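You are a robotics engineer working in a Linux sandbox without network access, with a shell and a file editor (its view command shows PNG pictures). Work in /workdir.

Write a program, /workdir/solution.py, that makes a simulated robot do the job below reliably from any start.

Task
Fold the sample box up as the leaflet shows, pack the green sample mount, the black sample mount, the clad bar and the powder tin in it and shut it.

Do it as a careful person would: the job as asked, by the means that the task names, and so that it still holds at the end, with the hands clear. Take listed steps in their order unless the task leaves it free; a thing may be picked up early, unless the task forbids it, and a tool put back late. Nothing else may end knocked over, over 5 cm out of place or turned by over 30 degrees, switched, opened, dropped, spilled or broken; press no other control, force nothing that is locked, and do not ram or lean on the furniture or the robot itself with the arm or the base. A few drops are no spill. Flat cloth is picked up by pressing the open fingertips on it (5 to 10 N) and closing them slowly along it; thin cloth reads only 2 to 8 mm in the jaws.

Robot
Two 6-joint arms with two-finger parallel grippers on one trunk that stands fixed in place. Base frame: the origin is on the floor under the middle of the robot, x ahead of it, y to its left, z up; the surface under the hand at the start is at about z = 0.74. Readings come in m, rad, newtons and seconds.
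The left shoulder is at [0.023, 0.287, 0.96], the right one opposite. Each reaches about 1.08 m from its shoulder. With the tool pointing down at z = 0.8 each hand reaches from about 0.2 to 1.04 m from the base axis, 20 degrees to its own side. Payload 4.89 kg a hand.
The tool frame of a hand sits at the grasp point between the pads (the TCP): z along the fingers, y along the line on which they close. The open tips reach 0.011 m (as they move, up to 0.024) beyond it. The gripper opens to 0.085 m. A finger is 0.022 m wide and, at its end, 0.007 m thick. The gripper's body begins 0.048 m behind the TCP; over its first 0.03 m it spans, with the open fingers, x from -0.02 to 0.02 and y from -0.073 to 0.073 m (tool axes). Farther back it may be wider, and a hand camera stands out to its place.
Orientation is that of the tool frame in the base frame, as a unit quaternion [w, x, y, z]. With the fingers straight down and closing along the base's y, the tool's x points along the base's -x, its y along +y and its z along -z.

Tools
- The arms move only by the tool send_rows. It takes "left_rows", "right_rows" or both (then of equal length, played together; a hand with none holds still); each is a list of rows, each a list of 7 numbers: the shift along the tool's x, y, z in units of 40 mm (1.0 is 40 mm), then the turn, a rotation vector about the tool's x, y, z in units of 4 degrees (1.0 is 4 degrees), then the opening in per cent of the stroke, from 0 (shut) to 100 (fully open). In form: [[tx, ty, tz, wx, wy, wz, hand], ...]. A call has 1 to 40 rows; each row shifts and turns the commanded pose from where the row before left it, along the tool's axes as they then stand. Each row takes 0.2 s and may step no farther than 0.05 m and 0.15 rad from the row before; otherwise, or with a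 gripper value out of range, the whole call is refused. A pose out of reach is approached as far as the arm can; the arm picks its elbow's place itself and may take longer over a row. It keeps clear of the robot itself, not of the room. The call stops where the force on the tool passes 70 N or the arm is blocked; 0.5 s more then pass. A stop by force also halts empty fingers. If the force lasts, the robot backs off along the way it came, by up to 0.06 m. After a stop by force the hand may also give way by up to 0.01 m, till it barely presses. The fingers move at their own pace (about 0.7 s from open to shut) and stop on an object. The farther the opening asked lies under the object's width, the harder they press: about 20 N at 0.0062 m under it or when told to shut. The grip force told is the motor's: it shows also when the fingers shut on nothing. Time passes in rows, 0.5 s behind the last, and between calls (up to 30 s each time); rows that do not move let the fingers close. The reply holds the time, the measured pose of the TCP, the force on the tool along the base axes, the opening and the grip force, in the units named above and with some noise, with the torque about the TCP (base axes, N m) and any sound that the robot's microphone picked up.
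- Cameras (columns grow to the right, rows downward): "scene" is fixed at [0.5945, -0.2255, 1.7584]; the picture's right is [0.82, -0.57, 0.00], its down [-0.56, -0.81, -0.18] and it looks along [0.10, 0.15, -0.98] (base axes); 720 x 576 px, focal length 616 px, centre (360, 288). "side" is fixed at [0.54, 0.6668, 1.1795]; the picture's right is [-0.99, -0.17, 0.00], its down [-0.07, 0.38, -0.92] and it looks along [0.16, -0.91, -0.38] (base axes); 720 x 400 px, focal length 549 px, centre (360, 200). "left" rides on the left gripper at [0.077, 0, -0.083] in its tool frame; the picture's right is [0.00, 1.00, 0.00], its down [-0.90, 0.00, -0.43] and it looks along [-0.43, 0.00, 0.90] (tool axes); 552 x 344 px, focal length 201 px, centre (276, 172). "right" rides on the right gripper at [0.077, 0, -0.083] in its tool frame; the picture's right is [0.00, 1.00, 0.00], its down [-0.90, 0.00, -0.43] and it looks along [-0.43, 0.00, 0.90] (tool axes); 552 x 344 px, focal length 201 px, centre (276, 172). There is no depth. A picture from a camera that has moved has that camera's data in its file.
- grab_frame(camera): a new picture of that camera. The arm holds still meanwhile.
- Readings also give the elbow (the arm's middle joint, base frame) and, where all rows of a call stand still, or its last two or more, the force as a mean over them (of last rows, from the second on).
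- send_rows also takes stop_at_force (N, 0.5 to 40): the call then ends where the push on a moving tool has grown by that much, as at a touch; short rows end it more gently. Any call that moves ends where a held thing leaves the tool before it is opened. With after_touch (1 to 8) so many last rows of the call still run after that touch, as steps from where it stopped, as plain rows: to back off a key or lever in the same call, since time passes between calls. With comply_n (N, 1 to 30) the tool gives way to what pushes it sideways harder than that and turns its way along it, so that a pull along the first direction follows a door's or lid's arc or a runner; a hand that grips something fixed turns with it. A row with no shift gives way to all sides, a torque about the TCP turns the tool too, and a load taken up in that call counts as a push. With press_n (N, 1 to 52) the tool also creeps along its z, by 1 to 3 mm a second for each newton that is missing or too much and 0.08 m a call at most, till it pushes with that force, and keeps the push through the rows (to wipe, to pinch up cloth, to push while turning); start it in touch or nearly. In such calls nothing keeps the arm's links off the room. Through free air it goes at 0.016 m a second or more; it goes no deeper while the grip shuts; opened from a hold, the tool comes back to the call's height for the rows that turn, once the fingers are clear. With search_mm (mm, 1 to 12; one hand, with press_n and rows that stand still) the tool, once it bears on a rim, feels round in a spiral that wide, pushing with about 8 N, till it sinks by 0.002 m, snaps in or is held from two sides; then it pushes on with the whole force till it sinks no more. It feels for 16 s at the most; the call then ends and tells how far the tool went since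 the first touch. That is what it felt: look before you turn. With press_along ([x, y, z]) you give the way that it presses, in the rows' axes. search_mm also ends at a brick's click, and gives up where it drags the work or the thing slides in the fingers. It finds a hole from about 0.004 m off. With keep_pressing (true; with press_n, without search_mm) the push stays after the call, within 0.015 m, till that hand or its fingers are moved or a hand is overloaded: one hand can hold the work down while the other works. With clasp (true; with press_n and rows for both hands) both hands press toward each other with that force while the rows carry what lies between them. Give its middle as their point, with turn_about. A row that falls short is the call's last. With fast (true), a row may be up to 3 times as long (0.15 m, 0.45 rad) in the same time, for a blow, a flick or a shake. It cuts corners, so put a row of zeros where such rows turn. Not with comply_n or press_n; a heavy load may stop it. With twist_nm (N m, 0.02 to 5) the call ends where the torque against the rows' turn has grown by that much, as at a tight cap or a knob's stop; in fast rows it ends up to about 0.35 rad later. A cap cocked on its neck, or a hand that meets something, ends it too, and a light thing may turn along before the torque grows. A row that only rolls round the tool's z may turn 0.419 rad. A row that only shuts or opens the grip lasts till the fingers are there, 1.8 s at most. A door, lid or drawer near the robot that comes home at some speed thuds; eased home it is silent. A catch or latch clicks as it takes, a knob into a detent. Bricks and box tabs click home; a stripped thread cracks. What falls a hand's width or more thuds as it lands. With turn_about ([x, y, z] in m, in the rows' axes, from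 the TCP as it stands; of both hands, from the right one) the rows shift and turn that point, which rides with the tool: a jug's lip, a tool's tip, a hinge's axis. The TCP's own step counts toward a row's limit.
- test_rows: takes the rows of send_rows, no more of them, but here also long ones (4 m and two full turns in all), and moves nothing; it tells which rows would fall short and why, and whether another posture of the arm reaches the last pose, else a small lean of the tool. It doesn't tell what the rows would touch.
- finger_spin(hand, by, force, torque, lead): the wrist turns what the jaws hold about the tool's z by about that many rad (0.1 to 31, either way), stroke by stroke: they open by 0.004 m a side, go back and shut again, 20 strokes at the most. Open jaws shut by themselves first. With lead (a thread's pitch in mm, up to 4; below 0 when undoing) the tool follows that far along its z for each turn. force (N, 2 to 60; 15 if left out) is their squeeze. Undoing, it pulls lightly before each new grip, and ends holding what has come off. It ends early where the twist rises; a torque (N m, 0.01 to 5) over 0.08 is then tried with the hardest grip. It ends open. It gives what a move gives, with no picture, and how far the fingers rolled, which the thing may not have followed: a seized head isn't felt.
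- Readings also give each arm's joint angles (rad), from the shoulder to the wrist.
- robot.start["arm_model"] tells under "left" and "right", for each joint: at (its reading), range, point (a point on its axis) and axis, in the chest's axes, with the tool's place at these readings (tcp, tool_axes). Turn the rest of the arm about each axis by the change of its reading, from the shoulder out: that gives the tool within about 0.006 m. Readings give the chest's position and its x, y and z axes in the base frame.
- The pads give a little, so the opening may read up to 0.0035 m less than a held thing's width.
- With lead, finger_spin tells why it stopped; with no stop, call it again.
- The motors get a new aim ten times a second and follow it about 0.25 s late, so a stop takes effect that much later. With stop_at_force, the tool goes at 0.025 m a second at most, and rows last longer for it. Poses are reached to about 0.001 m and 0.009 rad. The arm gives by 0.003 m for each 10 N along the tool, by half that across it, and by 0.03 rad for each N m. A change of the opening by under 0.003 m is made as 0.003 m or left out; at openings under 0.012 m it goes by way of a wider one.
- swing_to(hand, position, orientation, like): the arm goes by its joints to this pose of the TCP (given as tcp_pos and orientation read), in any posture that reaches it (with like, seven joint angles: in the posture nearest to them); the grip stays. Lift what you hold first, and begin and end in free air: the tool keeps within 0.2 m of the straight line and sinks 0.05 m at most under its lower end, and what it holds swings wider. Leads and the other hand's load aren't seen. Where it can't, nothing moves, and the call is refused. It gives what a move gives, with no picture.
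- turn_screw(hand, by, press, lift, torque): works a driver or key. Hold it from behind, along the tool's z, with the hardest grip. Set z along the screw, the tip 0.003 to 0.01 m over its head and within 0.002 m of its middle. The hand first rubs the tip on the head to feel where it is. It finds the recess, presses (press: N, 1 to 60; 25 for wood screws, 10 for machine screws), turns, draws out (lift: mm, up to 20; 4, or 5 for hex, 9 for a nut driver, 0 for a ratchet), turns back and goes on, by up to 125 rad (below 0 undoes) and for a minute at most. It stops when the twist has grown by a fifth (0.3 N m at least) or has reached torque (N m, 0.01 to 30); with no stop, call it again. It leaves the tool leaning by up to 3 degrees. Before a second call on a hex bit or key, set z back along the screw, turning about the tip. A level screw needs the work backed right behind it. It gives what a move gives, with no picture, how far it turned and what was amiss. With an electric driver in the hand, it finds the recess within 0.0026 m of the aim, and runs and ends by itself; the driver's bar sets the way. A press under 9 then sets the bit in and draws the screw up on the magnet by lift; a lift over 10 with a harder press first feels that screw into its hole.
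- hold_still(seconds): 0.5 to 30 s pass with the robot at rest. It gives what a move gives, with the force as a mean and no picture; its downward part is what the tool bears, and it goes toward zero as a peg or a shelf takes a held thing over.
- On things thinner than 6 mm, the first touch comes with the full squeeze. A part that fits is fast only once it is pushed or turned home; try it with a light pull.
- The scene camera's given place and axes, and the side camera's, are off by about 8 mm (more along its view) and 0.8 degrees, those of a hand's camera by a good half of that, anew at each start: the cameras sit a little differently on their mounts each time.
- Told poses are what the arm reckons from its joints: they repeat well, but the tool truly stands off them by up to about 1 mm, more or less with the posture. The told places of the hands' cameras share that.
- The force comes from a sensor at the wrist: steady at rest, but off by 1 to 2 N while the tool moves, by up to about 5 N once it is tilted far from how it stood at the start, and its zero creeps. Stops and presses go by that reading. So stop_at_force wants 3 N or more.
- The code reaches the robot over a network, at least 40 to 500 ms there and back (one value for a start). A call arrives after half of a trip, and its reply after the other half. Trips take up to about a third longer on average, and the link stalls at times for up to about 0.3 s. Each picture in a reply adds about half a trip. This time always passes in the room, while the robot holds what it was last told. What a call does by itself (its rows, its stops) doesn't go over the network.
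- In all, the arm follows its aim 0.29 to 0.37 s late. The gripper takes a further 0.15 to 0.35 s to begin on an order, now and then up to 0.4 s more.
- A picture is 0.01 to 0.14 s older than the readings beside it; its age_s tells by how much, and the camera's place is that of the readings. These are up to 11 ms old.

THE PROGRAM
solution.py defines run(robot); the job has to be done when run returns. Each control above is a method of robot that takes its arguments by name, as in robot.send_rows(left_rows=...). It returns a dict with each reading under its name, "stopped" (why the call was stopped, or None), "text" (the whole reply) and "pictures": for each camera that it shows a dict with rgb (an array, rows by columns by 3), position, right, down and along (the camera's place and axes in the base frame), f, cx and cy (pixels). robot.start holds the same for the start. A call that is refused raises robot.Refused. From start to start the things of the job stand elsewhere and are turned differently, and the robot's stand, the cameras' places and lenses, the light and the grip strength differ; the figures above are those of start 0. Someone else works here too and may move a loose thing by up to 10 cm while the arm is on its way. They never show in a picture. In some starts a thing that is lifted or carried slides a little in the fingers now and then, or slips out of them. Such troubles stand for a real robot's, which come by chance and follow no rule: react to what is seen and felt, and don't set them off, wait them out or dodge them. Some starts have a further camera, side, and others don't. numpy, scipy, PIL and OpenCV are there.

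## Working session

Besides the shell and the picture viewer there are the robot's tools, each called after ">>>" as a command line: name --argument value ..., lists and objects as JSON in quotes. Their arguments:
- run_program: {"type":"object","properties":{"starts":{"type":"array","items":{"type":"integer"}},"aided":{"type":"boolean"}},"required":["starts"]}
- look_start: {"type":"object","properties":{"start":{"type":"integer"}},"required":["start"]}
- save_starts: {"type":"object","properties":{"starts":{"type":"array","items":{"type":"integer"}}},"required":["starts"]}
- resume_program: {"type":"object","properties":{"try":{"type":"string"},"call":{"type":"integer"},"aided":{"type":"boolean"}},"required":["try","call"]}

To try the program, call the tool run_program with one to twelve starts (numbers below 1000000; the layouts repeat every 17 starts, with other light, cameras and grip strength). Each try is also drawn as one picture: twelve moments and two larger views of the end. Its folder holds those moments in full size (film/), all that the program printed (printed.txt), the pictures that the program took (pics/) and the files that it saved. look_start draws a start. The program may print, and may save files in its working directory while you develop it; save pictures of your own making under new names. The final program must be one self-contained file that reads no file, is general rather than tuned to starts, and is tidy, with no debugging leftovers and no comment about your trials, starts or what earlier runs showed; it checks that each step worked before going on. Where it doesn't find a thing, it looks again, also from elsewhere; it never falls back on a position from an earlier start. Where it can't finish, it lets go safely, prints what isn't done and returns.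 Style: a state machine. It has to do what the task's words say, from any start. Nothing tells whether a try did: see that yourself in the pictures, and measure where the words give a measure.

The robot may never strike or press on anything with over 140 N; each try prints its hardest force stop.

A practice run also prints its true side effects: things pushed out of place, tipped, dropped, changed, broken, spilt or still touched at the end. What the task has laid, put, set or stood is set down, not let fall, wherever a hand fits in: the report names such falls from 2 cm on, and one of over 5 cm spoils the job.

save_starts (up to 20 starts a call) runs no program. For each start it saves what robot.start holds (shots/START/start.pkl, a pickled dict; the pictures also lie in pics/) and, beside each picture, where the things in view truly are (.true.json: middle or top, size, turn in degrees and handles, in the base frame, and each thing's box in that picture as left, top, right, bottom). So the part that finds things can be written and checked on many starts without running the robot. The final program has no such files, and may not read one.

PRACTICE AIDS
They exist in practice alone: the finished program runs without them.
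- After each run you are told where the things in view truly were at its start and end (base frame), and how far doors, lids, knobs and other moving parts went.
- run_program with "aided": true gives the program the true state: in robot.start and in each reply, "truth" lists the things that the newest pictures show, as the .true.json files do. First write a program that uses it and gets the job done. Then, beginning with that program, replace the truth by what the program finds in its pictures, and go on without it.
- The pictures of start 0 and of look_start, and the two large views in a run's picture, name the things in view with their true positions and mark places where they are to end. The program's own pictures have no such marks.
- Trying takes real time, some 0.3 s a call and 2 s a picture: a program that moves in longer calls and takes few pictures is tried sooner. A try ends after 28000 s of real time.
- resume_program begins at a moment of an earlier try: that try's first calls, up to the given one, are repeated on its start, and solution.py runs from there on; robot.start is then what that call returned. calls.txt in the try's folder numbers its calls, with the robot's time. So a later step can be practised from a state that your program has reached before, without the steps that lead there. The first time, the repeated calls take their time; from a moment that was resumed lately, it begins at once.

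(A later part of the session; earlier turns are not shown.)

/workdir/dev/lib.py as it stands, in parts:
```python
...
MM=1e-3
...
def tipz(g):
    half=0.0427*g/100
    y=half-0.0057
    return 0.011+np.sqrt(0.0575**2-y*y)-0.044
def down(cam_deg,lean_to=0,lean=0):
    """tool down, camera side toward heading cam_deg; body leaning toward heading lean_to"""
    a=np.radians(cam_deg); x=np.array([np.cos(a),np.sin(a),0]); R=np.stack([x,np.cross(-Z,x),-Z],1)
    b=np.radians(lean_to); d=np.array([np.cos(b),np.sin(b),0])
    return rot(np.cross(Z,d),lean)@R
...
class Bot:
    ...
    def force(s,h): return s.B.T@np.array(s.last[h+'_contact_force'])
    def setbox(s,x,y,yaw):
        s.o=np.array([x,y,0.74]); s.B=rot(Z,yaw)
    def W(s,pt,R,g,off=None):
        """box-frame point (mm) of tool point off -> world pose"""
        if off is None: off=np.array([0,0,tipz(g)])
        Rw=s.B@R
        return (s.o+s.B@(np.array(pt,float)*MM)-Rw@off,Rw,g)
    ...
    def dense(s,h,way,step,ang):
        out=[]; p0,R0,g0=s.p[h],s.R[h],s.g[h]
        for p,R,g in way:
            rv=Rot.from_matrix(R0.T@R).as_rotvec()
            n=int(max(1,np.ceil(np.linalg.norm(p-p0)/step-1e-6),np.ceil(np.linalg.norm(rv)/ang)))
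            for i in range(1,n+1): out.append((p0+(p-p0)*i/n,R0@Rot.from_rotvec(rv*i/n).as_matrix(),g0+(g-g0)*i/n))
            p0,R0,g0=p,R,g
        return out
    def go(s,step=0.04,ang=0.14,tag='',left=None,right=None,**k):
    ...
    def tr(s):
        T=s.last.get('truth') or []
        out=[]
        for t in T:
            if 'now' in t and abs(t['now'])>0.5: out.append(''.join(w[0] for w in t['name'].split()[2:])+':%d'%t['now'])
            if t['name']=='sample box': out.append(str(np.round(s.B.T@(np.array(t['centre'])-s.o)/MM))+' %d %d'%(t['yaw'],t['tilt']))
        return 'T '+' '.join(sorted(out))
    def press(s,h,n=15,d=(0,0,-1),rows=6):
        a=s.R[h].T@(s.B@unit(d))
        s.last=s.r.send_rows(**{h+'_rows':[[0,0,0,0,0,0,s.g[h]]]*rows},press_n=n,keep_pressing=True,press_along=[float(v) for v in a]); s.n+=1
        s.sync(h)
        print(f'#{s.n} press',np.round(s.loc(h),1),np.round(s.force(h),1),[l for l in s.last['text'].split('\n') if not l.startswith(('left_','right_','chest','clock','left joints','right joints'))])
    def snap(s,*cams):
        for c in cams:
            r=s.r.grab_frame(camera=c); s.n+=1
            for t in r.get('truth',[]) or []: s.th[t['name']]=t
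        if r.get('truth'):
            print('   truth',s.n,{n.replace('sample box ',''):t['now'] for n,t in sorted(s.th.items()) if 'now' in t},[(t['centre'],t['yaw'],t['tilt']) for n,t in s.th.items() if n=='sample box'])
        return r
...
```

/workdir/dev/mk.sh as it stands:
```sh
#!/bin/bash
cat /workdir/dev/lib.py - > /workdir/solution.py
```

>>> run_program --starts '[8]' --aided true

```text
start 8: the program ran to its end; ended at 24 s after 14 calls; force stops 0; side effects: lab box is still touched; picture: runs/006_start8/film.png
truly, at the start (base frame, m): sample box middle [0.57, -0.135, 0.741], turned -77.0 degrees; green sample mount middle [0.594, 0.137, 0.75], turned -100.0 degrees; sample box inside top [0.572, -0.135, 0.743], turned -77.0 degrees; black sample mount middle [0.541, 0.054, 0.75], turned -107.0 degrees; clad bar middle [0.534, -0.432, 0.749], turned -110.0 degrees; powder tin middle [0.74, -0.37, 0.752], turned -47.0 degrees; outer cone middle [0.63, 0.315, 0.876], turned -90.0 degrees; sample box right front ear middle [0.501, -0.265, 0.741], turned to 0.0 degrees (shut 90.0, open 0.0); union nut middle [0.63, 0.315, 0.839], turned -90.0 degrees; sample box inner wall middle [0.432, -0.167, 0.741], turned to 0.0 degrees (shut 90.0, open 0.0); sample box right side middle [0.596, -0.243, 0.741], turned to 0.0 degrees (shut 90.0, open 0.0); sample box wall top middle [0.454, -0.162, 0.741], turned to 0.0 degrees (shut 90.0, open 0.0); sample box front wall middle [0.476, -0.157, 0.741], turned to -0.0 degrees (shut 90.0, open 0.0); sample box left side middle [0.545, -0.027, 0.741], turned to 0.0 degrees (shut 90.0, open 0.0); sample box left back ear middle [0.638, -0.005, 0.741], turned to 0.0 degrees (shut 90.0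, open 0.0); scrap tray middle [0.71, 0.16, 0.752], turned -90.0 degrees
truly, at the end (base frame, m): sample box middle [0.571, -0.134, 0.741], turned -77.0 degrees; green sample mount middle [0.594, 0.137, 0.75], turned -100.0 degrees; sample box inside top [0.572, -0.134, 0.743], turned -77.0 degrees; black sample mount middle [0.541, 0.054, 0.75], turned -107.0 degrees; clad bar middle [0.534, -0.432, 0.749], turned -110.0 degrees; powder tin middle [0.74, -0.37, 0.752], turned -47.0 degrees; sample box right side middle [0.596, -0.241, 0.749], turned to 23.3 degrees (shut 90.0, open 0.0); sample box left side middle [0.545, -0.026, 0.741], turned to 0.1 degrees (shut 90.0, open 0.0); sample box front wall middle [0.477, -0.156, 0.741], turned to 0.0 degrees (shut 90.0, open 0.0); sample box back wall middle [0.665, -0.112, 0.741], turned to 0.1 degrees (shut 90.0, open 0.0); sample box right back ear middle [0.689, -0.219, 0.749], turned to 0.1 degrees (shut 90.0, open 0.0); sample box right front ear middle [0.501, -0.263, 0.749], turned to -0.0 degrees (shut 90.0, open 0.0); sample box left back ear middle [0.638, -0.005, 0.742], turned to 0.1 degrees (shut 90.0, open 0.0); sample box left front ear middle [0.451, -0.049, 0.742], turned to 0.0 degrees (shut 90.0, open 0.0); sample box wall top middle [0.455, -0.162, 0.742], turned to -0.0 degrees (shut 90.0, open 0.0); sample box inner wall middle [0.433, -0.167, 0.742], turned to -0.0 degrees (shut 90.0, open 0.0)
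truly, parts that move: sample box right front ear turns from 90 (shut) to 0 (open) degrees: 0 at the start, 0 to 0 on the way, -0 at the end; sample box inner wall turns from 90 (shut) to 0 (open) degrees: 0 at the start, 0 to 0 on the way, -0 at the end; sample box right side turns from 90 (shut) to 0 (open) degrees: 0 at the start, 0 to 51.4 on the way, 23.3 at the end; sample box wall top turns from 90 (shut) to 0 (open) degrees: 0 at the start, 0 to 0 on the way, -0 at the end; sample box front wall turns from 90 (shut) to 0 (open) degrees: -0 at the start, -0 to -0 on the way, 0 at the end; sample box left side turns from 90 (shut) to 0 (open) degrees: 0 at the start, 0 to 0.1 on the way, 0.1 at the end; sample box left back ear turns from 90 (shut) to 0 (open) degrees: 0 at the start, 0 to 0.1 on the way, 0.1 at the end; sample box right back ear turns from 90 (shut) to 0 (open) degrees: 0 at the start, 0 to 0.1 on the way, 0.1 at the end
#1  | l tip [ 0.2 29.9  9.4] e [ 0.1 -0.1  0.5] 0.2 F [ 0.9 -0.3  0.1] o 0.0 | r tip [   0.3 -145.5    9.9] e [ 0.2  0.4 -0.1] 0.3 F [0.  0.5 0.9] o 0.0 T [0. 0. 1.] -77 0
#2 press [ 0.  29.8  3. ] [-6.9  5.7 34. ] []
#3  | l F [-6.8  5.6 34.4] | r tip [   0.7 -144.1   -0.3] e [ 0.5  0.3 -0.2] 0.3 F [ 0.2 -0.1  1.9] o 0.0 T [0. 0. 1.] -77 0
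#4  | l F [-6.4  6.3 34.4] | r tip [   0.5 -141.2   -0. ] e [ 0.4 -6.3  0.1] 0.9 F [ -0.8 -18.4   1.3] o 0.0 T [0. 0. 1.] -77 0
#5 10 | l F [-6.3  6.9 34.7] | r tip [   0.6 -140.6    5.1] e [ 0.5 -6.1 -0.8] 0.9 F [  0.8 -19.6  -0.7] o 0.0 T [ 1. -0.  1.] -77 0 rs:7
#6 18 | l F [-5.9  7.2 34.2] | r tip [   0.7 -139.4   10. ] e [ 0.6 -5.7 -0.3] 1.0 F [  0.2 -19.2  -0.9] o 0.0 T [ 1. -0.  1.] -77 0 rs:14
#7 26 | l F [-5.8  7.6 34.5] | r tip [   0.7 -137.8   14.5] e [ 0.6 -5.6  0. ] 1.0 F [  0.4 -18.9   2. ] o 0.0 T [ 1. -0.  1.] -77 0 rs:22
#8 34 | l F [-5.4  7.6 34.1] | r tip [   0.7 -135.3   19.8] e [ 0.6 -5.3  1.4] 1.0 F [  0.8 -18.9   5.4] o 0.0 T [1. 1. 1.] -77 0 rs:30
#9 42 | l F [-5.7  7.4 34.1] | r tip [   0.9 -132.5   24.5] e [ 0.8 -5.1  2.5] 0.7 F [ -0.4 -16.2   6.1] o 0.0 T [1. 1. 1.] -77 0 rs:38
#10 55 | l F [-5.2  7.4 33.6] | r tip [   1.  -126.4   30.6] e [ 0.9 -4.4  3.6] 0.7 F [ -0.1 -14.2   9.5] o 0.0 T [1. 1. 1.] -77 0 rs:51
   truth 11 {'back wall': 0.1, 'front wall': 0.0, 'inner wall': -0.0, 'left back ear': 0.1, 'left front ear': 0.0, 'left side': 0.1, 'right back ear': 0.1, 'right front ear': -0.0, 'right side': 51.4, 'wall top': -0.0} [([0.571, -0.134, 0.741], -77.0, 0)]
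#12  | l F [-5.2  7.  33.8] | r tip [   0.  -130.6   40.2] e [-0.1  0.3  0.1] 0.2 F [ 0.6 -0.6  0.6] o 0.0 T [1. 1. 1.] -77 0 rs:23
#13  | l F [-5.3  7.1 33.9] | r tip [   0.2 -130.9   40.2] e [0.1 0.1 0.1] 0.2 F [ 0.9 -0.3  0.6] o 0.0 T [1. 1. 1.] -77 0 rs:23
   truth 14 {'back wall': 0.1, 'front wall': 0.0, 'inner wall': -0.0, 'left back ear': 0.1, 'left front ear': 0.0, 'left side': 0.1, 'right back ear': 0.1, 'right front ear': -0.0, 'right side': 23.3, 'wall top': -0.0} [([0.571, -0.134, 0.741], -77.0, 0)]
```

```bash
cd /workdir; dev/mk.sh <<'E'
def run(robot):
    b=Bot(robot); b.setbox(0.5706,-0.1343,13.3)
    RR=down(-90)
    off=np.array([-0.011,0,tipz(0)])
    P=lambda y,z,x=0,R=RR:b.W([x,y,z],R,0,off)
    b.go(right=[P(-135,40),P(-135,8)])
    b.go(right=[P(-126,10),P(-118,22),P(-108,27)],step=0.004)
    b.go(right=[P(-93,27)],step=0.004)
    b.go(right=[P(-120,27)],step=0.01)
    b.go(right=[P(-93,27)],step=0.005)
    robot.hold_still(seconds=4)
    b.go(right=[P(-93,27)],step=0.005)
    b.go(right=[P(-120,27)],step=0.01)
    b.go(right=[P(-93,27),P(-85,27)],step=0.005)
    b.go(right=[P(-110,27)],step=0.01)
    b.go(right=[P(-93,27),P(-78,27)],step=0.005)
    b.snap('left')
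    b.go(right=[P(-110,27)],step=0.01)
    b.go(right=[P(-110,27)],step=0.01)
    b.snap('left')
    b.go(right=[P(-110,25,-105)])
    b.go(right=[P(-80,25,-105)],step=0.005)
    b.go(right=[P(-72,25,-90)],step=0.005)
    b.go(right=[P(-72,25,-80)],step=0.005)
    b.go(right=[P(-72,25,-68)],step=0.005)
    b.snap('left')
    b.go(right=[P(-72,25,-110)],step=0.01)
    b.snap('left')
E
```

```text
(no output)
```

>>> resume_program --try "runs/006_start8" --call 14 --aided true

```text
start 8: the program ran to its end; ended at 63 s after 23 calls; force stops 0; side effects: lab box is still touched; picture: runs/007_start8/film.png
truly, at the start (base frame, m): sample box middle [0.57, -0.135, 0.741], turned -77.0 degrees; green sample mount middle [0.594, 0.137, 0.75], turned -100.0 degrees; sample box inside top [0.572, -0.135, 0.743], turned -77.0 degrees; black sample mount middle [0.541, 0.054, 0.75], turned -107.0 degrees; clad bar middle [0.534, -0.432, 0.749], turned -110.0 degrees; powder tin middle [0.74, -0.37, 0.752], turned -47.0 degrees; outer cone middle [0.63, 0.315, 0.876], turned -90.0 degrees; sample box right front ear middle [0.501, -0.265, 0.741], turned to 0.0 degrees (shut 90.0, open 0.0); union nut middle [0.63, 0.315, 0.839], turned -90.0 degrees; sample box inner wall middle [0.432, -0.167, 0.741], turned to 0.0 degrees (shut 90.0, open 0.0); sample box right side middle [0.596, -0.243, 0.741], turned to 0.0 degrees (shut 90.0, open 0.0); sample box wall top middle [0.454, -0.162, 0.741], turned to 0.0 degrees (shut 90.0, open 0.0); sample box front wall middle [0.476, -0.157, 0.741], turned to -0.0 degrees (shut 90.0, open 0.0); sample box left side middle [0.545, -0.027, 0.741], turned to 0.0 degrees (shut 90.0, open 0.0); sample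 box left back ear middle [0.638, -0.005, 0.741], turned to 0.0 degrees (shut 90.0, open 0.0); scrap tray middle [0.71, 0.16, 0.752], turned -90.0 degrees
truly, at the end (base frame, m): sample box middle [0.572, -0.135, 0.741], turned -77.0 degrees; green sample mount middle [0.594, 0.137, 0.75], turned -100.0 degrees; sample box inside top [0.573, -0.134, 0.743], turned -77.0 degrees; black sample mount middle [0.541, 0.054, 0.75], turned -107.0 degrees; clad bar middle [0.534, -0.432, 0.749], turned -110.0 degrees; powder tin middle [0.74, -0.37, 0.752], turned -47.0 degrees; sample box right front ear middle [0.512, -0.235, 0.771], turned to 71.7 degrees (shut 90.0, open 0.0); sample box left side middle [0.546, -0.027, 0.741], turned to 0.1 degrees (shut 90.0, open 0.0); sample box wall top middle [0.456, -0.162, 0.742], turned to -0.0 degrees (shut 90.0, open 0.0); sample box front wall middle [0.478, -0.157, 0.742], turned to 0.0 degrees (shut 90.0, open 0.0); sample box inner wall middle [0.434, -0.167, 0.742], turned to -0.0 degrees (shut 90.0, open 0.0); sample box back wall middle [0.665, -0.113, 0.741], turned to 0.1 degrees (shut 90.0, open 0.0); sample box right side middle [0.595, -0.235, 0.758], turned to 54.9 degrees (shut 90.0, open 0.0); sample box left back ear middle [0.639, -0.005, 0.742], turned to 0.1 degrees (shut 90.0, open 0.0); sample box left front ear middle [0.451, -0.049, 0.742], turned to 0.0 degrees (shut 90.0, open 0.0); sample box right back ear middle [0.688, -0.213, 0.757], turned to 0.1 degrees (shut 90.0, open 0.0)
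truly, parts that move: sample box right front ear turns from 90 (shut) to 0 (open) degrees: 0 at the start, 0 to 137.1 on the way, 71.7 at the end; sample box inner wall turns from 90 (shut) to 0 (open) degrees: 0 at the start, 0 to 0 on the way, -0 at the end; sample box right side turns from 90 (shut) to 0 (open) degrees: 0 at the start, 0 to 119.1 on the way, 54.9 at the end; sample box wall top turns from 90 (shut) to 0 (open) degrees: 0 at the start, 0 to 0 on the way, -0 at the end; sample box front wall turns from 90 (shut) to 0 (open) degrees: -0 at the start, -0 to -0 on the way, 0 at the end; sample box left side turns from 90 (shut) to 0 (open) degrees: 0 at the start, 0 to 0.1 on the way, 0.1 at the end; sample box left back ear turns from 90 (shut) to 0 (open) degrees: 0 at the start, 0 to 0.1 on the way, 0.1 at the end; sample box right back ear turns from 90 (shut) to 0 (open) degrees: 0 at the start, 0 to 0.1 on the way, 0.1 at the end
| r tip [  0.3 -97.8  27.5] e [ 0.4 -1.6  0.5] 0.4 F [ 1.2 -5.6  1.8] o 0.0 T [ 0. -1.  1.] -77 0 rs:103
#9  | l F [-3.8  5.8 33.7] | r tip [  -0.1 -120.7   27.4] e [0.  0.4 0.4] 0.3 F [-0.3 -0.8  0.4] o 0.0 T [ 0. -1.  1.] -77 0 rs:64
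#10  | l F [-3.8  5.8 33.7] | r tip [  0.3 -89.8  27.2] e [ 0.4 -0.6  0.2] 0.5 F [-0.6 -5.5 -0.2] o 0.0 T [ 0. -1.  1.] -77 0 rs:119
   truth 11 {'back wall': 0.1, 'front wall': 0.0, 'inner wall': -0.0, 'left back ear': 0.1, 'left front ear': 0.0, 'left side': 0.1, 'right back ear': 0.1, 'right front ear': -0.0, 'right side': 119.1, 'wall top': -0.0} [([0.571, -0.135, 0.741], -77.0, 0)]
#12  | l F [-3.9  5.8 33.8] | r tip [  -0.2 -120.4   27.3] e [-0.1  0.6  0.3] 0.2 F [-0.6 -0.6  1. ] o 0.0 T [ 0. -1.  1.] -77 0 rs:64
#13  | l F [-3.7  5.6 33.8] | r tip [  -0.1 -120.6   27.4] e [-0.   0.5  0.4] 0.2 F [-0.3 -0.5  1.2] o 0.0 T [ 0. -1.  1.] -77 0 rs:64
   truth 14 {'back wall': 0.1, 'front wall': 0.0, 'inner wall': -0.0, 'left back ear': 0.1, 'left front ear': 0.0, 'left side': 0.1, 'right back ear': 0.1, 'right front ear': -0.0, 'right side': 64.6, 'wall top': -0.0} [([0.571, -0.135, 0.741], -77.0, 0)]
#15  | l F [-2.9  5.3 33.5] | r tip [-104.9 -120.8   25.4] e [0.1 0.2 0.4] 0.1 F [-0.2 -1.   0.6] o 0.0 T [ 0. -1.  1.] -77 0 rfe:1 rs:62
#16  | l F [-3.6  5.1 33.3] | r tip [-104.7  -91.3   25.2] e [ 0.4 -0.3  0.2] 0.2 F [-0.6 -1.3  1.8] o 0.0 T [ 0. -1.  1.] -77 0 rfe:35 rs:83
#17  | l F [-3.5  5.  33.4] | r tip [-89.8 -82.7  25. ] e [ 0.3  0.3 -0. ] 0.2 F [-1.1 -0.9  1.5] o 0.0 T [ 0. -1.  1.] -77 0 rfe:82 rs:79
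#18  | l F [-3.7  5.  33.5] | r tip [-79.8 -82.6  25.1] e [0.3 0.4 0.1] 0.3 F [-2.   0.3  0.6] o 0.0 T [ 0. -1.  1.] -77 0 rfe:113 rs:67
#19  | l F [-3.5  4.8 33.1] | r tip [-67.5 -82.4  25.6] e [0.5 0.6 0.6] 0.2 F [-0.8 -0.1  0.8] o 0.0 T [ 0. -1.  1.] -77 0 rfe:137 rs:57
   truth 20 {'back wall': 0.1, 'front wall': 0.0, 'inner wall': -0.0, 'left back ear': 0.1, 'left front ear': 0.0, 'left side': 0.1, 'right back ear': 0.1, 'right front ear': 136.9, 'right side': 57.8, 'wall top': -0.0} [([0.571, -0.135, 0.741], -77.0, 0)]
#21  | l F [-3.5  4.8 33.6] | r tip [-109.6  -82.7   24.8] e [ 0.4  0.3 -0.2] 0.1 F [ 0.3 -0.8  1. ] o 0.0 T [ 1. -1.  1.] -77 0 rfe:71 rs:54
   truth 22 {'back wall': 0.1, 'front wall': 0.0, 'inner wall': -0.0, 'left back ear': 0.1, 'left front ear': 0.0, 'left side': 0.1, 'right back ear': 0.1, 'right front ear': 71.7, 'right side': 54.9, 'wall top': -0.0} [([0.572, -0.135, 0.741], -77.0, 0)]
```

```bash
cd /workdir; d=$(ls -d runs/* | tail -1); echo $d; cut -c1-220 $d/printed.txt | grep -v truth; ls $d/pics/*.png
```

```text
runs/007_start8
#1  | l F [-5.   6.9 34.2] | r tip [   0.  -145.8    8. ] e [ 0.2  0.2 -0. ] 0.3 F [ 0.5 -0.7  1.4] o 0.0 T [0. 0. 1.] -77 0 rs:23
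#2  | l F [-4.6  6.5 33.5] | r tip [   0.7 -121.3   29.1] e [ 0.8 -2.1  2.1] 0.4 F [-0.8 -6.6  5.1] o 0.0 T [0. 0. 1.] -77 0 rs:62
#3  | l F [-4.8  6.6 33.9] | r tip [   0.7 -104.9   28.5] e [ 0.7 -0.8  1.5] 0.3 F [-1.4 -4.3  2.3] o 0.0 T [0. 0. 1.] -77 0 rs:88
#4  | l F [-4.5  6.9 34.1] | r tip [  -0.2 -130.4   27. ] e [-0.1  0.6 -0. ] 0.3 F [-0.2 -0.1  0.5] o 0.0 T [0. 0. 1.] -77 0 rs:46
#5  | l F [-4.5  6.  33.8] | r tip [   0.5 -104.7   28. ] e [ 0.5 -0.6  1. ] 0.3 F [ 0.4 -4.1  1.8] o 0.0 T [0. 0. 1.] -77 0 rs:88
#6  | l F [-4.4  6.3 33.7] | r tip [   0.6 -104.4   28. ] e [ 0.6 -0.3  1. ] 0.3 F [ 0.5 -3.8  1.7] o 0.0 T [ 0. -1.  1.] -77 0 rs:89
#7  | l F [-4.3  5.8 33.7] | r tip [  -0.1 -130.9   27.5] e [-0.   0.1  0.5] 0.2 F [0.4 0.  1.5] o 0.0 T [ 0. -1.  1.] -77 0 rs:50
#8  | l F [-4.2  5.8 33.7] | r tip [  0.3 -97.8  27.5] e [ 0.4 -1.6  0.5] 0.4 F [ 1.2 -5.6  1.8] o 0.0 T [ 0. -1.  1.] -77 0 rs:103
#9  | l F [-3.8  5.8 33.7] | r tip [  -0.1 -120.7   27.4] e [0.  0.4 0.4] 0.3 F [-0.3 -0.8  0.4] o 0.0 T [ 0. -1.  1.] -77 0 rs:64
#10  | l F [-3.8  5.8 33.7] | r tip [  0.3 -89.8  27.2] e [ 0.4 -0.6  0.2] 0.5 F [-0.6 -5.5 -0.2] o 0.0 T [ 0. -1.  1.] -77 0 rs:119
#12  | l F [-3.9  5.8 33.8] | r tip [  -0.2 -120.4   27.3] e [-0.1  0.6  0.3] 0.2 F [-0.6 -0.6  1. ] o 0.0 T [ 0. -1.  1.] -77 0 rs:64
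#13  | l F [-3.7  5.6 33.8] | r tip [  -0.1 -120.6   27.4] e [-0.   0.5  0.4] 0.2 F [-0.3 -0.5  1.2] o 0.0 T [ 0. -1.  1.] -77 0 rs:64
#15  | l F [-2.9  5.3 33.5] | r tip [-104.9 -120.8   25.4] e [0.1 0.2 0.4] 0.1 F [-0.2 -1.   0.6] o 0.0 T [ 0. -1.  1.] -77 0 rfe:1 rs:62
#16  | l F [-3.6  5.1 33.3] | r tip [-104.7  -91.3   25.2] e [ 0.4 -0.3  0.2] 0.2 F [-0.6 -1.3  1.8] o 0.0 T [ 0. -1.  1.] -77 0 rfe:35 rs:83
#17  | l F [-3.5  5.  33.4] | r tip [-89.8 -82.7  25. ] e [ 0.3  0.3 -0. ] 0.2 F [-1.1 -0.9  1.5] o 0.0 T [ 0. -1.  1.] -77 0 rfe:82 rs:79
#18  | l F [-3.7  5.  33.5] | r tip [-79.8 -82.6  25.1] e [0.3 0.4 0.1] 0.3 F [-2.   0.3  0.6] o 0.0 T [ 0. -1.  1.] -77 0 rfe:113 rs:67
#19  | l F [-3.5  4.8 33.1] | r tip [-67.5 -82.4  25.6] e [0.5 0.6 0.6] 0.2 F [-0.8 -0.1  0.8] o 0.0 T [ 0. -1.  1.] -77 0 rfe:137 rs:57
#21  | l F [-3.5  4.8 33.6] | r tip [-109.6  -82.7   24.8] e [ 0.4  0.3 -0.2] 0.1 F [ 0.3 -0.8  1. ] o 0.0 T [ 1. -1.  1.] -77 0 rfe:71 rs:54
runs/007_start8/pics/019_left.png
runs/007_start8/pics/034_left.png
runs/007_start8/pics/038_left.png
runs/007_start8/pics/045_left.png
runs/007_start8/pics/048_left.png
```

```bash
cd /workdir; dev/mk.sh <<'E'
def run(robot):
    b=Bot(robot); b.setbox(0.5706,-0.1343,13.3)
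    RR=down(-90)
    off=np.array([-0.011,0,tipz(0)])
    P=lambda y,z,x=0,R=RR:b.W([x,y,z],R,0,off)
    def arc(th,r=31,t=-1.5,R=RR):
        a=np.radians(th)
        return b.W([0,-91.5-r*np.cos(a)+t*np.sin(a),1.5+r*np.sin(a)+t*np.cos(a)],R,0,off)
    def wait(t):
        b.last=robot.hold_still(seconds=t); print('wait',t,b.last['clock'],b.force('right'),b.tr())
    b.go(right=[P(-135,40),P(-135,8)])
    b.go(right=[P(-126,10),P(-118,22),P(-108,27),arc(100),arc(120),arc(135)],step=0.005)
    b.go(right=[arc(150)],step=0.004)
    b.go(right=[arc(165)],step=0.004)
    b.go(right=[arc(180)],step=0.004)
    b.go(right=[arc(140,36),arc(100,48),P(-120,50)],step=0.02)
    wait(1);wait(3)
    b.go(right=[P(-125,27),P(-108,27),arc(100),arc(120),arc(135),arc(150),arc(165),arc(180)],step=0.01)
    wait(3);wait(5)
    b.go(right=[arc(140,36),arc(100,48),P(-120,50)],step=0.02)
    wait(1);wait(3);wait(5)
    b.snap('left')
E
```

```text
(no output)
```

>>> resume_program --try "runs/006_start8" --call 14 --aided true

```text
start 8: the program ran to its end; ended at 70 s after 16 calls; force stops 0; side effects: lab box is still touched; picture: runs/008_start8/film.png
truly, at the start (base frame, m): sample box middle [0.57, -0.135, 0.741], turned -77.0 degrees; green sample mount middle [0.594, 0.137, 0.75], turned -100.0 degrees; sample box inside top [0.572, -0.135, 0.743], turned -77.0 degrees; black sample mount middle [0.541, 0.054, 0.75], turned -107.0 degrees; clad bar middle [0.534, -0.432, 0.749], turned -110.0 degrees; powder tin middle [0.74, -0.37, 0.752], turned -47.0 degrees; outer cone middle [0.63, 0.315, 0.876], turned -90.0 degrees; sample box right front ear middle [0.501, -0.265, 0.741], turned to 0.0 degrees (shut 90.0, open 0.0); union nut middle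 [0.63, 0.315, 0.839], turned -90.0 degrees; sample box inner wall middle [0.432, -0.167, 0.741], turned to 0.0 degrees (shut 90.0, open 0.0); sample box right side middle [0.596, -0.243, 0.741], turned to 0.0 degrees (shut 90.0, open 0.0); sample box wall top middle [0.454, -0.162, 0.741], turned to 0.0 degrees (shut 90.0, open 0.0); sample box front wall middle [0.476, -0.157, 0.741], turned to -0.0 degrees (shut 90.0, open 0.0); sample box left side middle [0.545, -0.027, 0.741], turned to 0.0 degrees (shut 90.0, open 0.0); sample box left back ear middle [0.638, -0.005, 0.741], turned to 0.0 degrees (shut 90.0, open 0.0); scrap tray middle [0.71, 0.16, 0.752], turned -90.0 degrees
truly, at the end (base frame, m): sample box middle [0.572, -0.135, 0.741], turned -77.0 degrees; green sample mount middle [0.594, 0.137, 0.75], turned -100.0 degrees; sample box inside top [0.573, -0.134, 0.743], turned -77.0 degrees; black sample mount middle [0.541, 0.054, 0.75], turned -107.0 degrees; clad bar middle [0.534, -0.432, 0.749], turned -110.0 degrees; powder tin middle [0.74, -0.37, 0.752], turned -47.0 degrees; sample box right side middle [0.592, -0.222, 0.761], turned to 96.2 degrees (shut 90.0, open 0.0); sample box left side middle [0.546, -0.027, 0.742], turned to 0.2 degrees (shut 90.0, open 0.0); sample box right front ear middle [0.508, -0.259, 0.763], turned to -45.1 degrees (shut 90.0, open 0.0); sample box front wall middle [0.478, -0.157, 0.742], turned to 0.0 degrees (shut 90.0, open 0.0); sample box right back ear middle [0.683, -0.217, 0.762], turned to -45.1 degrees (shut 90.0, open 0.0); sample box back wall middle [0.665, -0.113, 0.741], turned to 0.1 degrees (shut 90.0, open 0.0); sample box left back ear middle [0.639, -0.005, 0.742], turned to 0.2 degrees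 (shut 90.0, open 0.0); sample box left front ear middle [0.451, -0.049, 0.742], turned to 0.0 degrees (shut 90.0, open 0.0); sample box wall top middle [0.456, -0.162, 0.742], turned to -0.0 degrees (shut 90.0, open 0.0); sample box inner wall middle [0.434, -0.167, 0.742], turned to -0.0 degrees (shut 90.0, open 0.0)
truly, parts that move: sample box right front ear turns from 90 (shut) to 0 (open) degrees: 0 at the start, -78.9 to 0 on the way, -45.1 at the end; sample box inner wall turns from 90 (shut) to 0 (open) degrees: 0 at the start, 0 to 0 on the way, -0 at the end; sample box right side turns from 90 (shut) to 0 (open) degrees: 0 at the start, 0 to 161 on the way, 96.2 at the end; sample box wall top turns from 90 (shut) to 0 (open) degrees: 0 at the start, 0 to 0 on the way, -0 at the end; sample box front wall turns from 90 (shut) to 0 (open) degrees: -0 at the start, -0 to -0 on the way, 0 at the end; sample box left side turns from 90 (shut) to 0 (open) degrees: 0 at the start, 0 to 0.2 on the way, 0.2 at the end; sample box left back ear turns from 90 (shut) to 0 (open) degrees: 0 at the start, 0 to 0.2 on the way, 0.2 at the end; sample box back wall turns from 90 (shut) to 0 (open) degrees: 0.1 at the start, 0.1 to 0.2 on the way, 0.1 at the end
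#1  | l F [-5.   6.9 34.3] | r tip [   0.1 -146.     8.2] e [ 0.2 -0.1  0.2] 0.3 F [ 0.7 -0.7  1.4] o 0.0 T [0. 0. 1.] -77 0 rs:23
#2  | l F [-4.8  6.7 34.1] | r tip [  1.  -83.   25.6] e [ 1.1 -1.2  1.1] 0.4 F [ 1.5 -5.   2.4] o 0.0 T [0. 0. 1.] -77 0 rs:131
#3  | l F [-4.5  6.5 33.9] | r tip [  1.  -79.2  22.3] e [ 1.1 -2.6  4. ] 0.6 F [-1.4 -8.7  9.7] o 0.0 T [0. 0. 1.] -77 0 rbe:-10 rfe:-10 rs:140
#4  | l F [-3.9  6.3 33.4] | r tip [  0.7 -76.5  18.7] e [ 0.8 -3.3  7.7] 0.6 F [ -4.5 -11.3  18.4] o 0.0 T [0. 0. 1.] -77 0 rbe:-30 rfe:-30 rs:148
#5  | l F [-3.7  6.2 33.2] | r tip [  1.  -73.1  12.4] e [ 1.  -1.5  9.4] 0.2 F [-4.5 -7.3 22.6] o 0.0 T [0. 0. 1.] -77 0 rbe:-78 rfe:-78 rs:160
#6  | l F [-4.6  7.1 34.1] | r tip [   0.3 -130.5   50.4] e [0.4 0.5 0.4] 0.2 F [-0.5 -0.8  1.4] o 0.0 T [0. 0. 1.] -77 0 rbe:-37 rfe:-37 rs:87
wait 1 38.4 [-0.453  -0.6122  1.6   ] T [0. 0. 1.] -77 0 rbe:-37 rfe:-37 rs:87
wait 3 42.2 [-0.3327 -0.5379  1.3   ] T [ 0. -1.  1.] -77 0 rbe:-37 rfe:-37 rs:87
#7  | l F [-3.   5.2 32.8] | r tip [ -0.  -73.4  12.2] e [ 0.  -1.9  9.2] 0.1 F [-5.7 -7.2 25.1] o 0.0 T [ 0. -1.  1.] -77 0 rbe:-78 rfe:-78 rs:160
wait 3 49.8 [-5.0749 -7.1236 24.7   ] T [ 0. -1.  1.] -77 0 rbe:-78 rfe:-78 rs:161
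wait 5 55.6 [-4.0097 -6.9644 23.1   ] T [ 1. -1.  1.] -77 0 rbe:-78 rfe:-78 rs:161
#8  | l F [-4.   6.4 35.9] | r tip [   0.2 -131.1   50.2] e [ 0.3 -0.1  0.2] 0.2 F [-0.4 -0.1  1.1] o 0.0 T [ 1. -1.  1.] -77 0 rbe:-45 rfe:-45 rs:96
wait 1 59.6 [-0.1203 -0.0743  1.4   ] T [ 1. -1.  1.] -77 0 rbe:-45 rfe:-45 rs:96
wait 3 63.4 [-0.338  -0.1256  1.5   ] T [ 1. -1.  1.] -77 0 rbe:-45 rfe:-45 rs:96
wait 5 69.2 [-0.6529 -0.1539  1.3   ] T [ 1. -1.  1.] -77 0 rbe:-45 rfe:-45 rs:96
   truth 9 {'back wall': 0.1, 'front wall': 0.0, 'inner wall': -0.0, 'left back ear': 0.2, 'left front ear': 0.0, 'left side': 0.2, 'right back ear': -45.1, 'right front ear': -45.1, 'right side': 96.2, 'wall top': -0.0} [([0.572, -0.135, 0.741], -77.0, 0)]
```

```bash
cd /workdir; d=$(ls -d runs/* | tail -1); echo $d; cut -c1-220 $d/printed.txt | grep -v truth; ls $d/pics/*.png
```

```text
runs/008_start8
#1  | l F [-5.   6.9 34.3] | r tip [   0.1 -146.     8.2] e [ 0.2 -0.1  0.2] 0.3 F [ 0.7 -0.7  1.4] o 0.0 T [0. 0. 1.] -77 0 rs:23
#2  | l F [-4.8  6.7 34.1] | r tip [  1.  -83.   25.6] e [ 1.1 -1.2  1.1] 0.4 F [ 1.5 -5.   2.4] o 0.0 T [0. 0. 1.] -77 0 rs:131
#3  | l F [-4.5  6.5 33.9] | r tip [  1.  -79.2  22.3] e [ 1.1 -2.6  4. ] 0.6 F [-1.4 -8.7  9.7] o 0.0 T [0. 0. 1.] -77 0 rbe:-10 rfe:-10 rs:140
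#4  | l F [-3.9  6.3 33.4] | r tip [  0.7 -76.5  18.7] e [ 0.8 -3.3  7.7] 0.6 F [ -4.5 -11.3  18.4] o 0.0 T [0. 0. 1.] -77 0 rbe:-30 rfe:-30 rs:148
#5  | l F [-3.7  6.2 33.2] | r tip [  1.  -73.1  12.4] e [ 1.  -1.5  9.4] 0.2 F [-4.5 -7.3 22.6] o 0.0 T [0. 0. 1.] -77 0 rbe:-78 rfe:-78 rs:160
#6  | l F [-4.6  7.1 34.1] | r tip [   0.3 -130.5   50.4] e [0.4 0.5 0.4] 0.2 F [-0.5 -0.8  1.4] o 0.0 T [0. 0. 1.] -77 0 rbe:-37 rfe:-37 rs:87
wait 1 38.4 [-0.453  -0.6122  1.6   ] T [0. 0. 1.] -77 0 rbe:-37 rfe:-37 rs:87
wait 3 42.2 [-0.3327 -0.5379  1.3   ] T [ 0. -1.  1.] -77 0 rbe:-37 rfe:-37 rs:87
#7  | l F [-3.   5.2 32.8] | r tip [ -0.  -73.4  12.2] e [ 0.  -1.9  9.2] 0.1 F [-5.7 -7.2 25.1] o 0.0 T [ 0. -1.  1.] -77 0 rbe:-78 rfe:-78 rs:160
wait 3 49.8 [-5.0749 -7.1236 24.7   ] T [ 0. -1.  1.] -77 0 rbe:-78 rfe:-78 rs:161
wait 5 55.6 [-4.0097 -6.9644 23.1   ] T [ 1. -1.  1.] -77 0 rbe:-78 rfe:-78 rs:161
#8  | l F [-4.   6.4 35.9] | r tip [   0.2 -131.1   50.2] e [ 0.3 -0.1  0.2] 0.2 F [-0.4 -0.1  1.1] o 0.0 T [ 1. -1.  1.] -77 0 rbe:-45 rfe:-45 rs:96
wait 1 59.6 [-0.1203 -0.0743  1.4   ] T [ 1. -1.  1.] -77 0 rbe:-45 rfe:-45 rs:96
wait 3 63.4 [-0.338  -0.1256  1.5   ] T [ 1. -1.  1.] -77 0 rbe:-45 rfe:-45 rs:96
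wait 5 69.2 [-0.6529 -0.1539  1.3   ] T [ 1. -1.  1.] -77 0 rbe:-45 rfe:-45 rs:96
runs/008_start8/pics/020_left.png
runs/008_start8/pics/043_left.png
```

```bash
cd /workdir; python3 - <<'E'
s=open('dev/lib.py').read()
s=s.replace("""        for p,R,g in way:
            rv=""","""        for w in way:
            if not isinstance(w,tuple): step=w*MM; continue
            p,R,g=w
            rv=""")
s=s.replace("""    def snap(s,*cams):""","""    def wait(s,t):
        s.last=s.r.hold_still(seconds=t); s.n+=1; print(f'#{s.n} wait',t,s.last['clock'],s.force('left'),s.force('right'),s.tr())
    def truebox(s):
        for t in s.last['truth']:
            if t['name']=='sample box': return t
    def snap(s,*cams):""")
s=s.replace("""            print('   truth',s.n,{n.replace('sample box ',''):t['now'] for n,t in sorted(s.th.items()) if 'now' in t},[(t['centre'],t['yaw'],t['tilt']) for n,t in s.th.items() if n=='sample box'])""","""            s.last=dict(s.last,truth=r['truth']); print('#%d snap'%s.n,cams,s.tr())""")
s+='''
OTHER={'left':'right','right':'left'}
def hold(b,h,x,y,to,lean=20,n=35,cam=180):
    R=down(cam,to,lean)
    b.go(**{h:[b.W([x,y,70],R,0),b.W([x,y,8],R,0)]})
    b.press(h,n)
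def arcpt(b,H,u,th,r,t,R,g=0,off=None):
    a=np.radians(th); u=np.array(u,float)
    pt=np.array([H[0],H[1],1.5])+np.append(u,0)*(r*np.cos(a)-t*np.sin(a))+Z*(r*np.sin(a)+t*np.cos(a))
    return b.W(pt,R,g,np.array([-0.011,0,tipz(0)]) if off is None else off)
def pry(b,h,H,u,L,pre,top,z0=0.2):
    R=down(np.degrees(np.arctan2(u[1],u[0])))
    A=lambda th,r,t=z0-1.5:arcpt(b,H,u,th,r,t,R)
    b.go(tag='pry',**{h:[A(0,L+4,60),A(0,L+4,6),3,A(0,L+4),A(0,L-pre)]})
    b.go(tag='pry',**{h:[3]+[A(th,L-pre) for th in np.linspace(0,top,13)[1:]]})
    return R
def side(b,h,s,top=143,t=6):
    H=(0,s*91.5);u=(0,s)
    R=pry(b,h,H,u,39.5,7.5,55)
    off=np.array([-0.011,0,tipz(0)])
    P=lambda d,z:b.W([0,s*(91.5+d),z],R,0,off)
    A=lambda th:arcpt(b,H,u,th,31,-1.5,R)
    b.go(tag='side',**{h:[10,P(34,38),P(44,36),20,P(44,8),8,P(35,10),P(26,22),P(16,27),A(100),A(120),A(135),3,A(top)]})
    b.wait(t)
    b.go(tag='side',**{h:[15,arcpt(b,H,u,120,40,-3,R),P(5,55),P(25,55)]})
def ear(b,h,sx,sy,top=150,z=20,r=33):
    R=down(90*sy)
    def E(th,gap=0):
        a=np.radians(th)
        e=np.array([sx*np.cos(a),-sy*np.sin(a),0]); n=np.array([-sx*np.sin(a),-sy*np.cos(a),0])
        pt=np.array([sx*73,sy*91.5,z])+e*r-n*(1.5+gap+7*abs(n[0])+11*abs(n[1]))
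        return pt
    up=np.array([0,0,36])
    b.go(tag='ear',**{h:[b.W(E(0,20)+up,R,0),20,b.W(E(0,20),R,0),10]+[b.W(E(th),R,0) for th in np.linspace(0,top,11)]})
    b.go(tag='ear',**{h:[15,b.W(E(120),R,0),b.W(E(90),R,0),b.W(E(70),R,0),b.W(E(70)+up,R,0)]})
'''
open('dev/lib.py','w').write(s)
E
dev/mk.sh <<'E'
def run(robot):
    b=Bot(robot); b.setbox(0.570,-0.135,13.3)
    b.go(right=[b.W([0,-160,120],down(-90),0)])
    hold(b,'left',0,30,90)
    side(b,'right',-1)
    ear(b,'right',-1,-1); ear(b,'right',1,-1)
    b.snap('left')
    b.go(left=[b.W([0,40,70],down(180,90,20),0),b.W([0,140,100],down(90),0)],right=[b.W([0,-100,80],down(180,-90,20),0)])
    hold(b,'right',0,-30,-90)
    side(b,'left',1)
    ear(b,'left',-1,1,top=160); ear(b,'left',1,1,top=160)
    b.snap('right','scene')
E
```

```text
(no output)
```

>>> run_program --starts '[8]' --aided true

```text
start 8: the program ran to its end; ended at 94 s after 27 calls; force stops 0; side effects: lab box is still touched; picture: runs/009_start8/film.png
truly, at the start (base frame, m): sample box middle [0.57, -0.135, 0.741], turned -77.0 degrees; green sample mount middle [0.594, 0.137, 0.75], turned -100.0 degrees; sample box inside top [0.572, -0.135, 0.743], turned -77.0 degrees; black sample mount middle [0.541, 0.054, 0.75], turned -107.0 degrees; clad bar middle [0.534, -0.432, 0.749], turned -110.0 degrees; powder tin middle [0.74, -0.37, 0.752], turned -47.0 degrees; outer cone middle [0.63, 0.315, 0.876], turned -90.0 degrees; sample box right front ear middle [0.501, -0.265, 0.741], turned to 0.0 degrees (shut 90.0, open 0.0); union nut middle [0.63, 0.315, 0.839], turned -90.0 degrees; sample box inner wall middle [0.432, -0.167, 0.741], turned to 0.0 degrees (shut 90.0, open 0.0); sample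 box right side middle [0.596, -0.243, 0.741], turned to 0.0 degrees (shut 90.0, open 0.0); sample box wall top middle [0.454, -0.162, 0.741], turned to 0.0 degrees (shut 90.0, open 0.0); sample box front wall middle [0.476, -0.157, 0.741], turned to -0.0 degrees (shut 90.0, open 0.0); sample box left side middle [0.545, -0.027, 0.741], turned to 0.0 degrees (shut 90.0, open 0.0); sample box left back ear middle [0.638, -0.005, 0.741], turned to 0.0 degrees (shut 90.0, open 0.0); scrap tray middle [0.71, 0.16, 0.752], turned -90.0 degrees
truly, at the end (base frame, m): sample box middle [0.573, -0.136, 0.741], turned -77.0 degrees; green sample mount middle [0.594, 0.137, 0.75], turned -100.0 degrees; sample box inside top [0.574, -0.135, 0.743], turned -77.0 degrees; black sample mount middle [0.541, 0.054, 0.75], turned -107.0 degrees; clad bar middle [0.534, -0.432, 0.749], turned -110.0 degrees; powder tin middle [0.74, -0.37, 0.752], turned -47.0 degrees; sample box left back ear middle [0.63, -0.045, 0.766], turned to 80.9 degrees (shut 90.0, open 0.0); sample box right side middle [0.595, -0.229, 0.761], turned to 76.6 degrees (shut 90.0, open 0.0); sample box right front ear middle [0.512, -0.226, 0.766], turned to 73.0 degrees (shut 90.0, open 0.0); sample box right back ear middle [0.667, -0.19, 0.765], turned to 73.7 degrees (shut 90.0, open 0.0); sample box back wall middle [0.666, -0.113, 0.741], turned to 0.1 degrees (shut 90.0, open 0.0); sample box front wall middle [0.479, -0.158, 0.742], turned to 0.0 degrees (shut 90.0, open 0.0); sample box left side middle [0.55, -0.042, 0.76], turned to 74.8 degrees (shut 90.0, open 0.0); sample box wall top middle [0.457, -0.163, 0.742], turned to -0.0 degrees (shut 90.0, open 0.0); sample box left lid wing middle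 [0.734, 0.007, 0.742], turned to -0.0 degrees (shut 90.0, open 0.0); sample box left front ear middle [0.481, -0.082, 0.767], turned to 82.1 degrees (shut 90.0, open 0.0)
truly, parts that move: sample box right front ear turns from 90 (shut) to 0 (open) degrees: 0 at the start, -6.1 to 142.2 on the way, 73 at the end; sample box inner wall turns from 90 (shut) to 0 (open) degrees: 0 at the start, 0 to 0 on the way, -0 at the end; sample box right side turns from 90 (shut) to 0 (open) degrees: 0 at the start, 0 to 137.2 on the way, 76.6 at the end; sample box wall top turns from 90 (shut) to 0 (open) degrees: 0 at the start, 0 to 0 on the way, -0 at the end; sample box front wall turns from 90 (shut) to 0 (open) degrees: -0 at the start, -0 to -0 on the way, 0 at the end; sample box left side turns from 90 (shut) to 0 (open) degrees: 0 at the start, 0 to 135.6 on the way, 74.8 at the end; sample box left back ear turns from 90 (shut) to 0 (open) degrees: 0 at the start, -2.7 to 156.6 on the way, 80.9 at the end; sample box right back ear turns from 90 (shut) to 0 (open) degrees: 0 at the start, -6.1 to 143.6 on the way, 73.7 at the end
 [-0.   1.   0.1] 0.3 F [-1.   0.1  1.5] o 0.0 T [ 1. -0.  1.] -77 0 rbe:-1 rfe:142 rs:78
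#10 ear | l F [-3.6  6.  33.5] | r tip [-95.3 -63.9  55.8] e [ 0.   0.6 -0.2] 0.2 F [-0.2 -0.6  0.4] o 0.0 T [ 1. -0.  1.] -77 0 rbe:-1 rfe:73 rs:76
#11 ear | l F [-3.3  5.8 33.7] | r tip [ 51.8 -61.2  19.9] e [-0.   1.1 -0.1] 0.3 F [ 0.8 -0.8  1.1] o 0.0 T [ 1. -0.  1.] -77 0 rbe:143 rfe:73 rs:79
#12 ear | l F [-3.3  5.6 33.3] | r tip [ 95.4 -63.6  56. ] e [-0.1  0.9 -0. ] 0.2 F [ 0.4 -0.4  0. ] o 0.0 T [ 1. -0.  1.] -77 0 rbe:73 rs:76
#13 snap ('left',) T [ 1. -0.  1.] -77 0 rbe:73 rs:76
#14  | l tip [ -0.2 138.8  85. ] e [ -0.2  -1.3 -15. ] 0.4 F [-0.1 -0.5 -0.4] o 0.0 | r tip [  0.5 -99.7  79.5] e [ 0.5  0.3 -0.6] 0.1 F [ 0.1 -0.8  1.7] o 0.0 T [1. 1. 2.] -77 0 rbe:73 rfe:73 rs:76
#15  | l F [-0.2 -0.1 -0.2] | r tip [ -0.1 -29.3   8. ] e [-0.1  0.7 -0.1] 0.1 F [ 0.6 -0.5  1.2] o 0.0 T [1. 1. 2.] -77 0 rbe:73 rfe:73 rs:76
#16 press [  0.1 -29.2   2.6] [-8.6  0.7 35. ] []
#17 pry | l tip [ -0.2 141.    0.2] e [-0.2  6.  -0. ] 1.2 F [-0.4 15.6  3.2] o 0.0 | r F [-6.7 -1.6 34.7] T [ 1. -0.  1.] -77 0 rbe:73 rfe:73 rs:76
#18 pry | l tip [  0.5 128.1  28.9] e [0.6 5.7 1.9] 1.2 F [-1.3 15.7  8.2] o 0.0 | r F [-5.4 -4.6 34. ] T [ 2. -1.  1.] -77 0 ls:47 rbe:73 rfe:73 rs:76
#19 side | l tip [ 0.3 80.7 23.7] e [0.2 1.9 2.3] 0.5 F [1.  4.  5.2] o 0.0 | r F [-5.4 -4.1 34. ] T [ 2. -1.  1.] -77 0 lbe:-1 lfe:-1 ls:134 rbe:73 rfe:73 rs:76
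#20 wait 6 73.7 [1.3148 3.3884 5.    ] [-5.1863 -4.1173 33.8   ] T [ 2. -1.  1.] -77 0 lbe:-2 lfe:-2 ls:135 rbe:73 rfe:73 rs:76
#21 side | l tip [ -0.6 128.2  55.4] e [-0.7  0.6  0.4] 0.3 F [ 0.1 -0.2 -0.1] o 0.0 | r F [-5.  -3.8 34.3] T [ 2. -1.  1.] -77 0 lbe:-1 lfe:-1 ls:79 rbe:73 rfe:73 rs:76
#22 ear | l tip [-46.6  66.7  19.2] e [ 0.2 -0.2 -0.8] 0.3 F [-1.  -0.4  0.3] o 0.0 | r F [-4.7 -3.4 34.3] T [ 3. -2.  1.] -77 0 lbe:-1 lfe:152 ls:74 rbe:73 rfe:73 rs:76
#23 ear | l tip [-95.3  64.9  54.8] e [ 0.1  0.2 -1.2] 0.3 F [-0.1  0.1 -0.2] o 0.0 | r F [-4.3 -3.7 34.1] T [ 3. -2.  1.] -77 0 lbe:-1 lfe:82 ls:74 rbe:73 rfe:73 rs:76
#24 ear | l tip [47.3 67.3 19.3] e [ 0.4  0.4 -0.7] 0.3 F [ 0.5 -0.4  0. ] o 0.0 | r F [-4.  -2.9 33.7] T [ 3. -2.  1.] -77 0 lbe:156 lfe:82 ls:75 rbe:73 rfe:73 rs:76
#25 ear | l tip [95.7 64.7 54.9] e [ 0.3  0.1 -1.1] 0.3 F [-0.1  0.  -0.4] o 0.0 | r F [-3.8 -3.1 33.9] T [ 3. -2.  1.] -77 0 lbe:80 lfe:82 ls:74 rbe:73 rfe:73 rs:76
#27 snap ('right', 'scene') T [ 3. -2.  1.] -77 0 lbe:80 lfe:82 ls:74 rbe:73 rfe:73 rs:76
```

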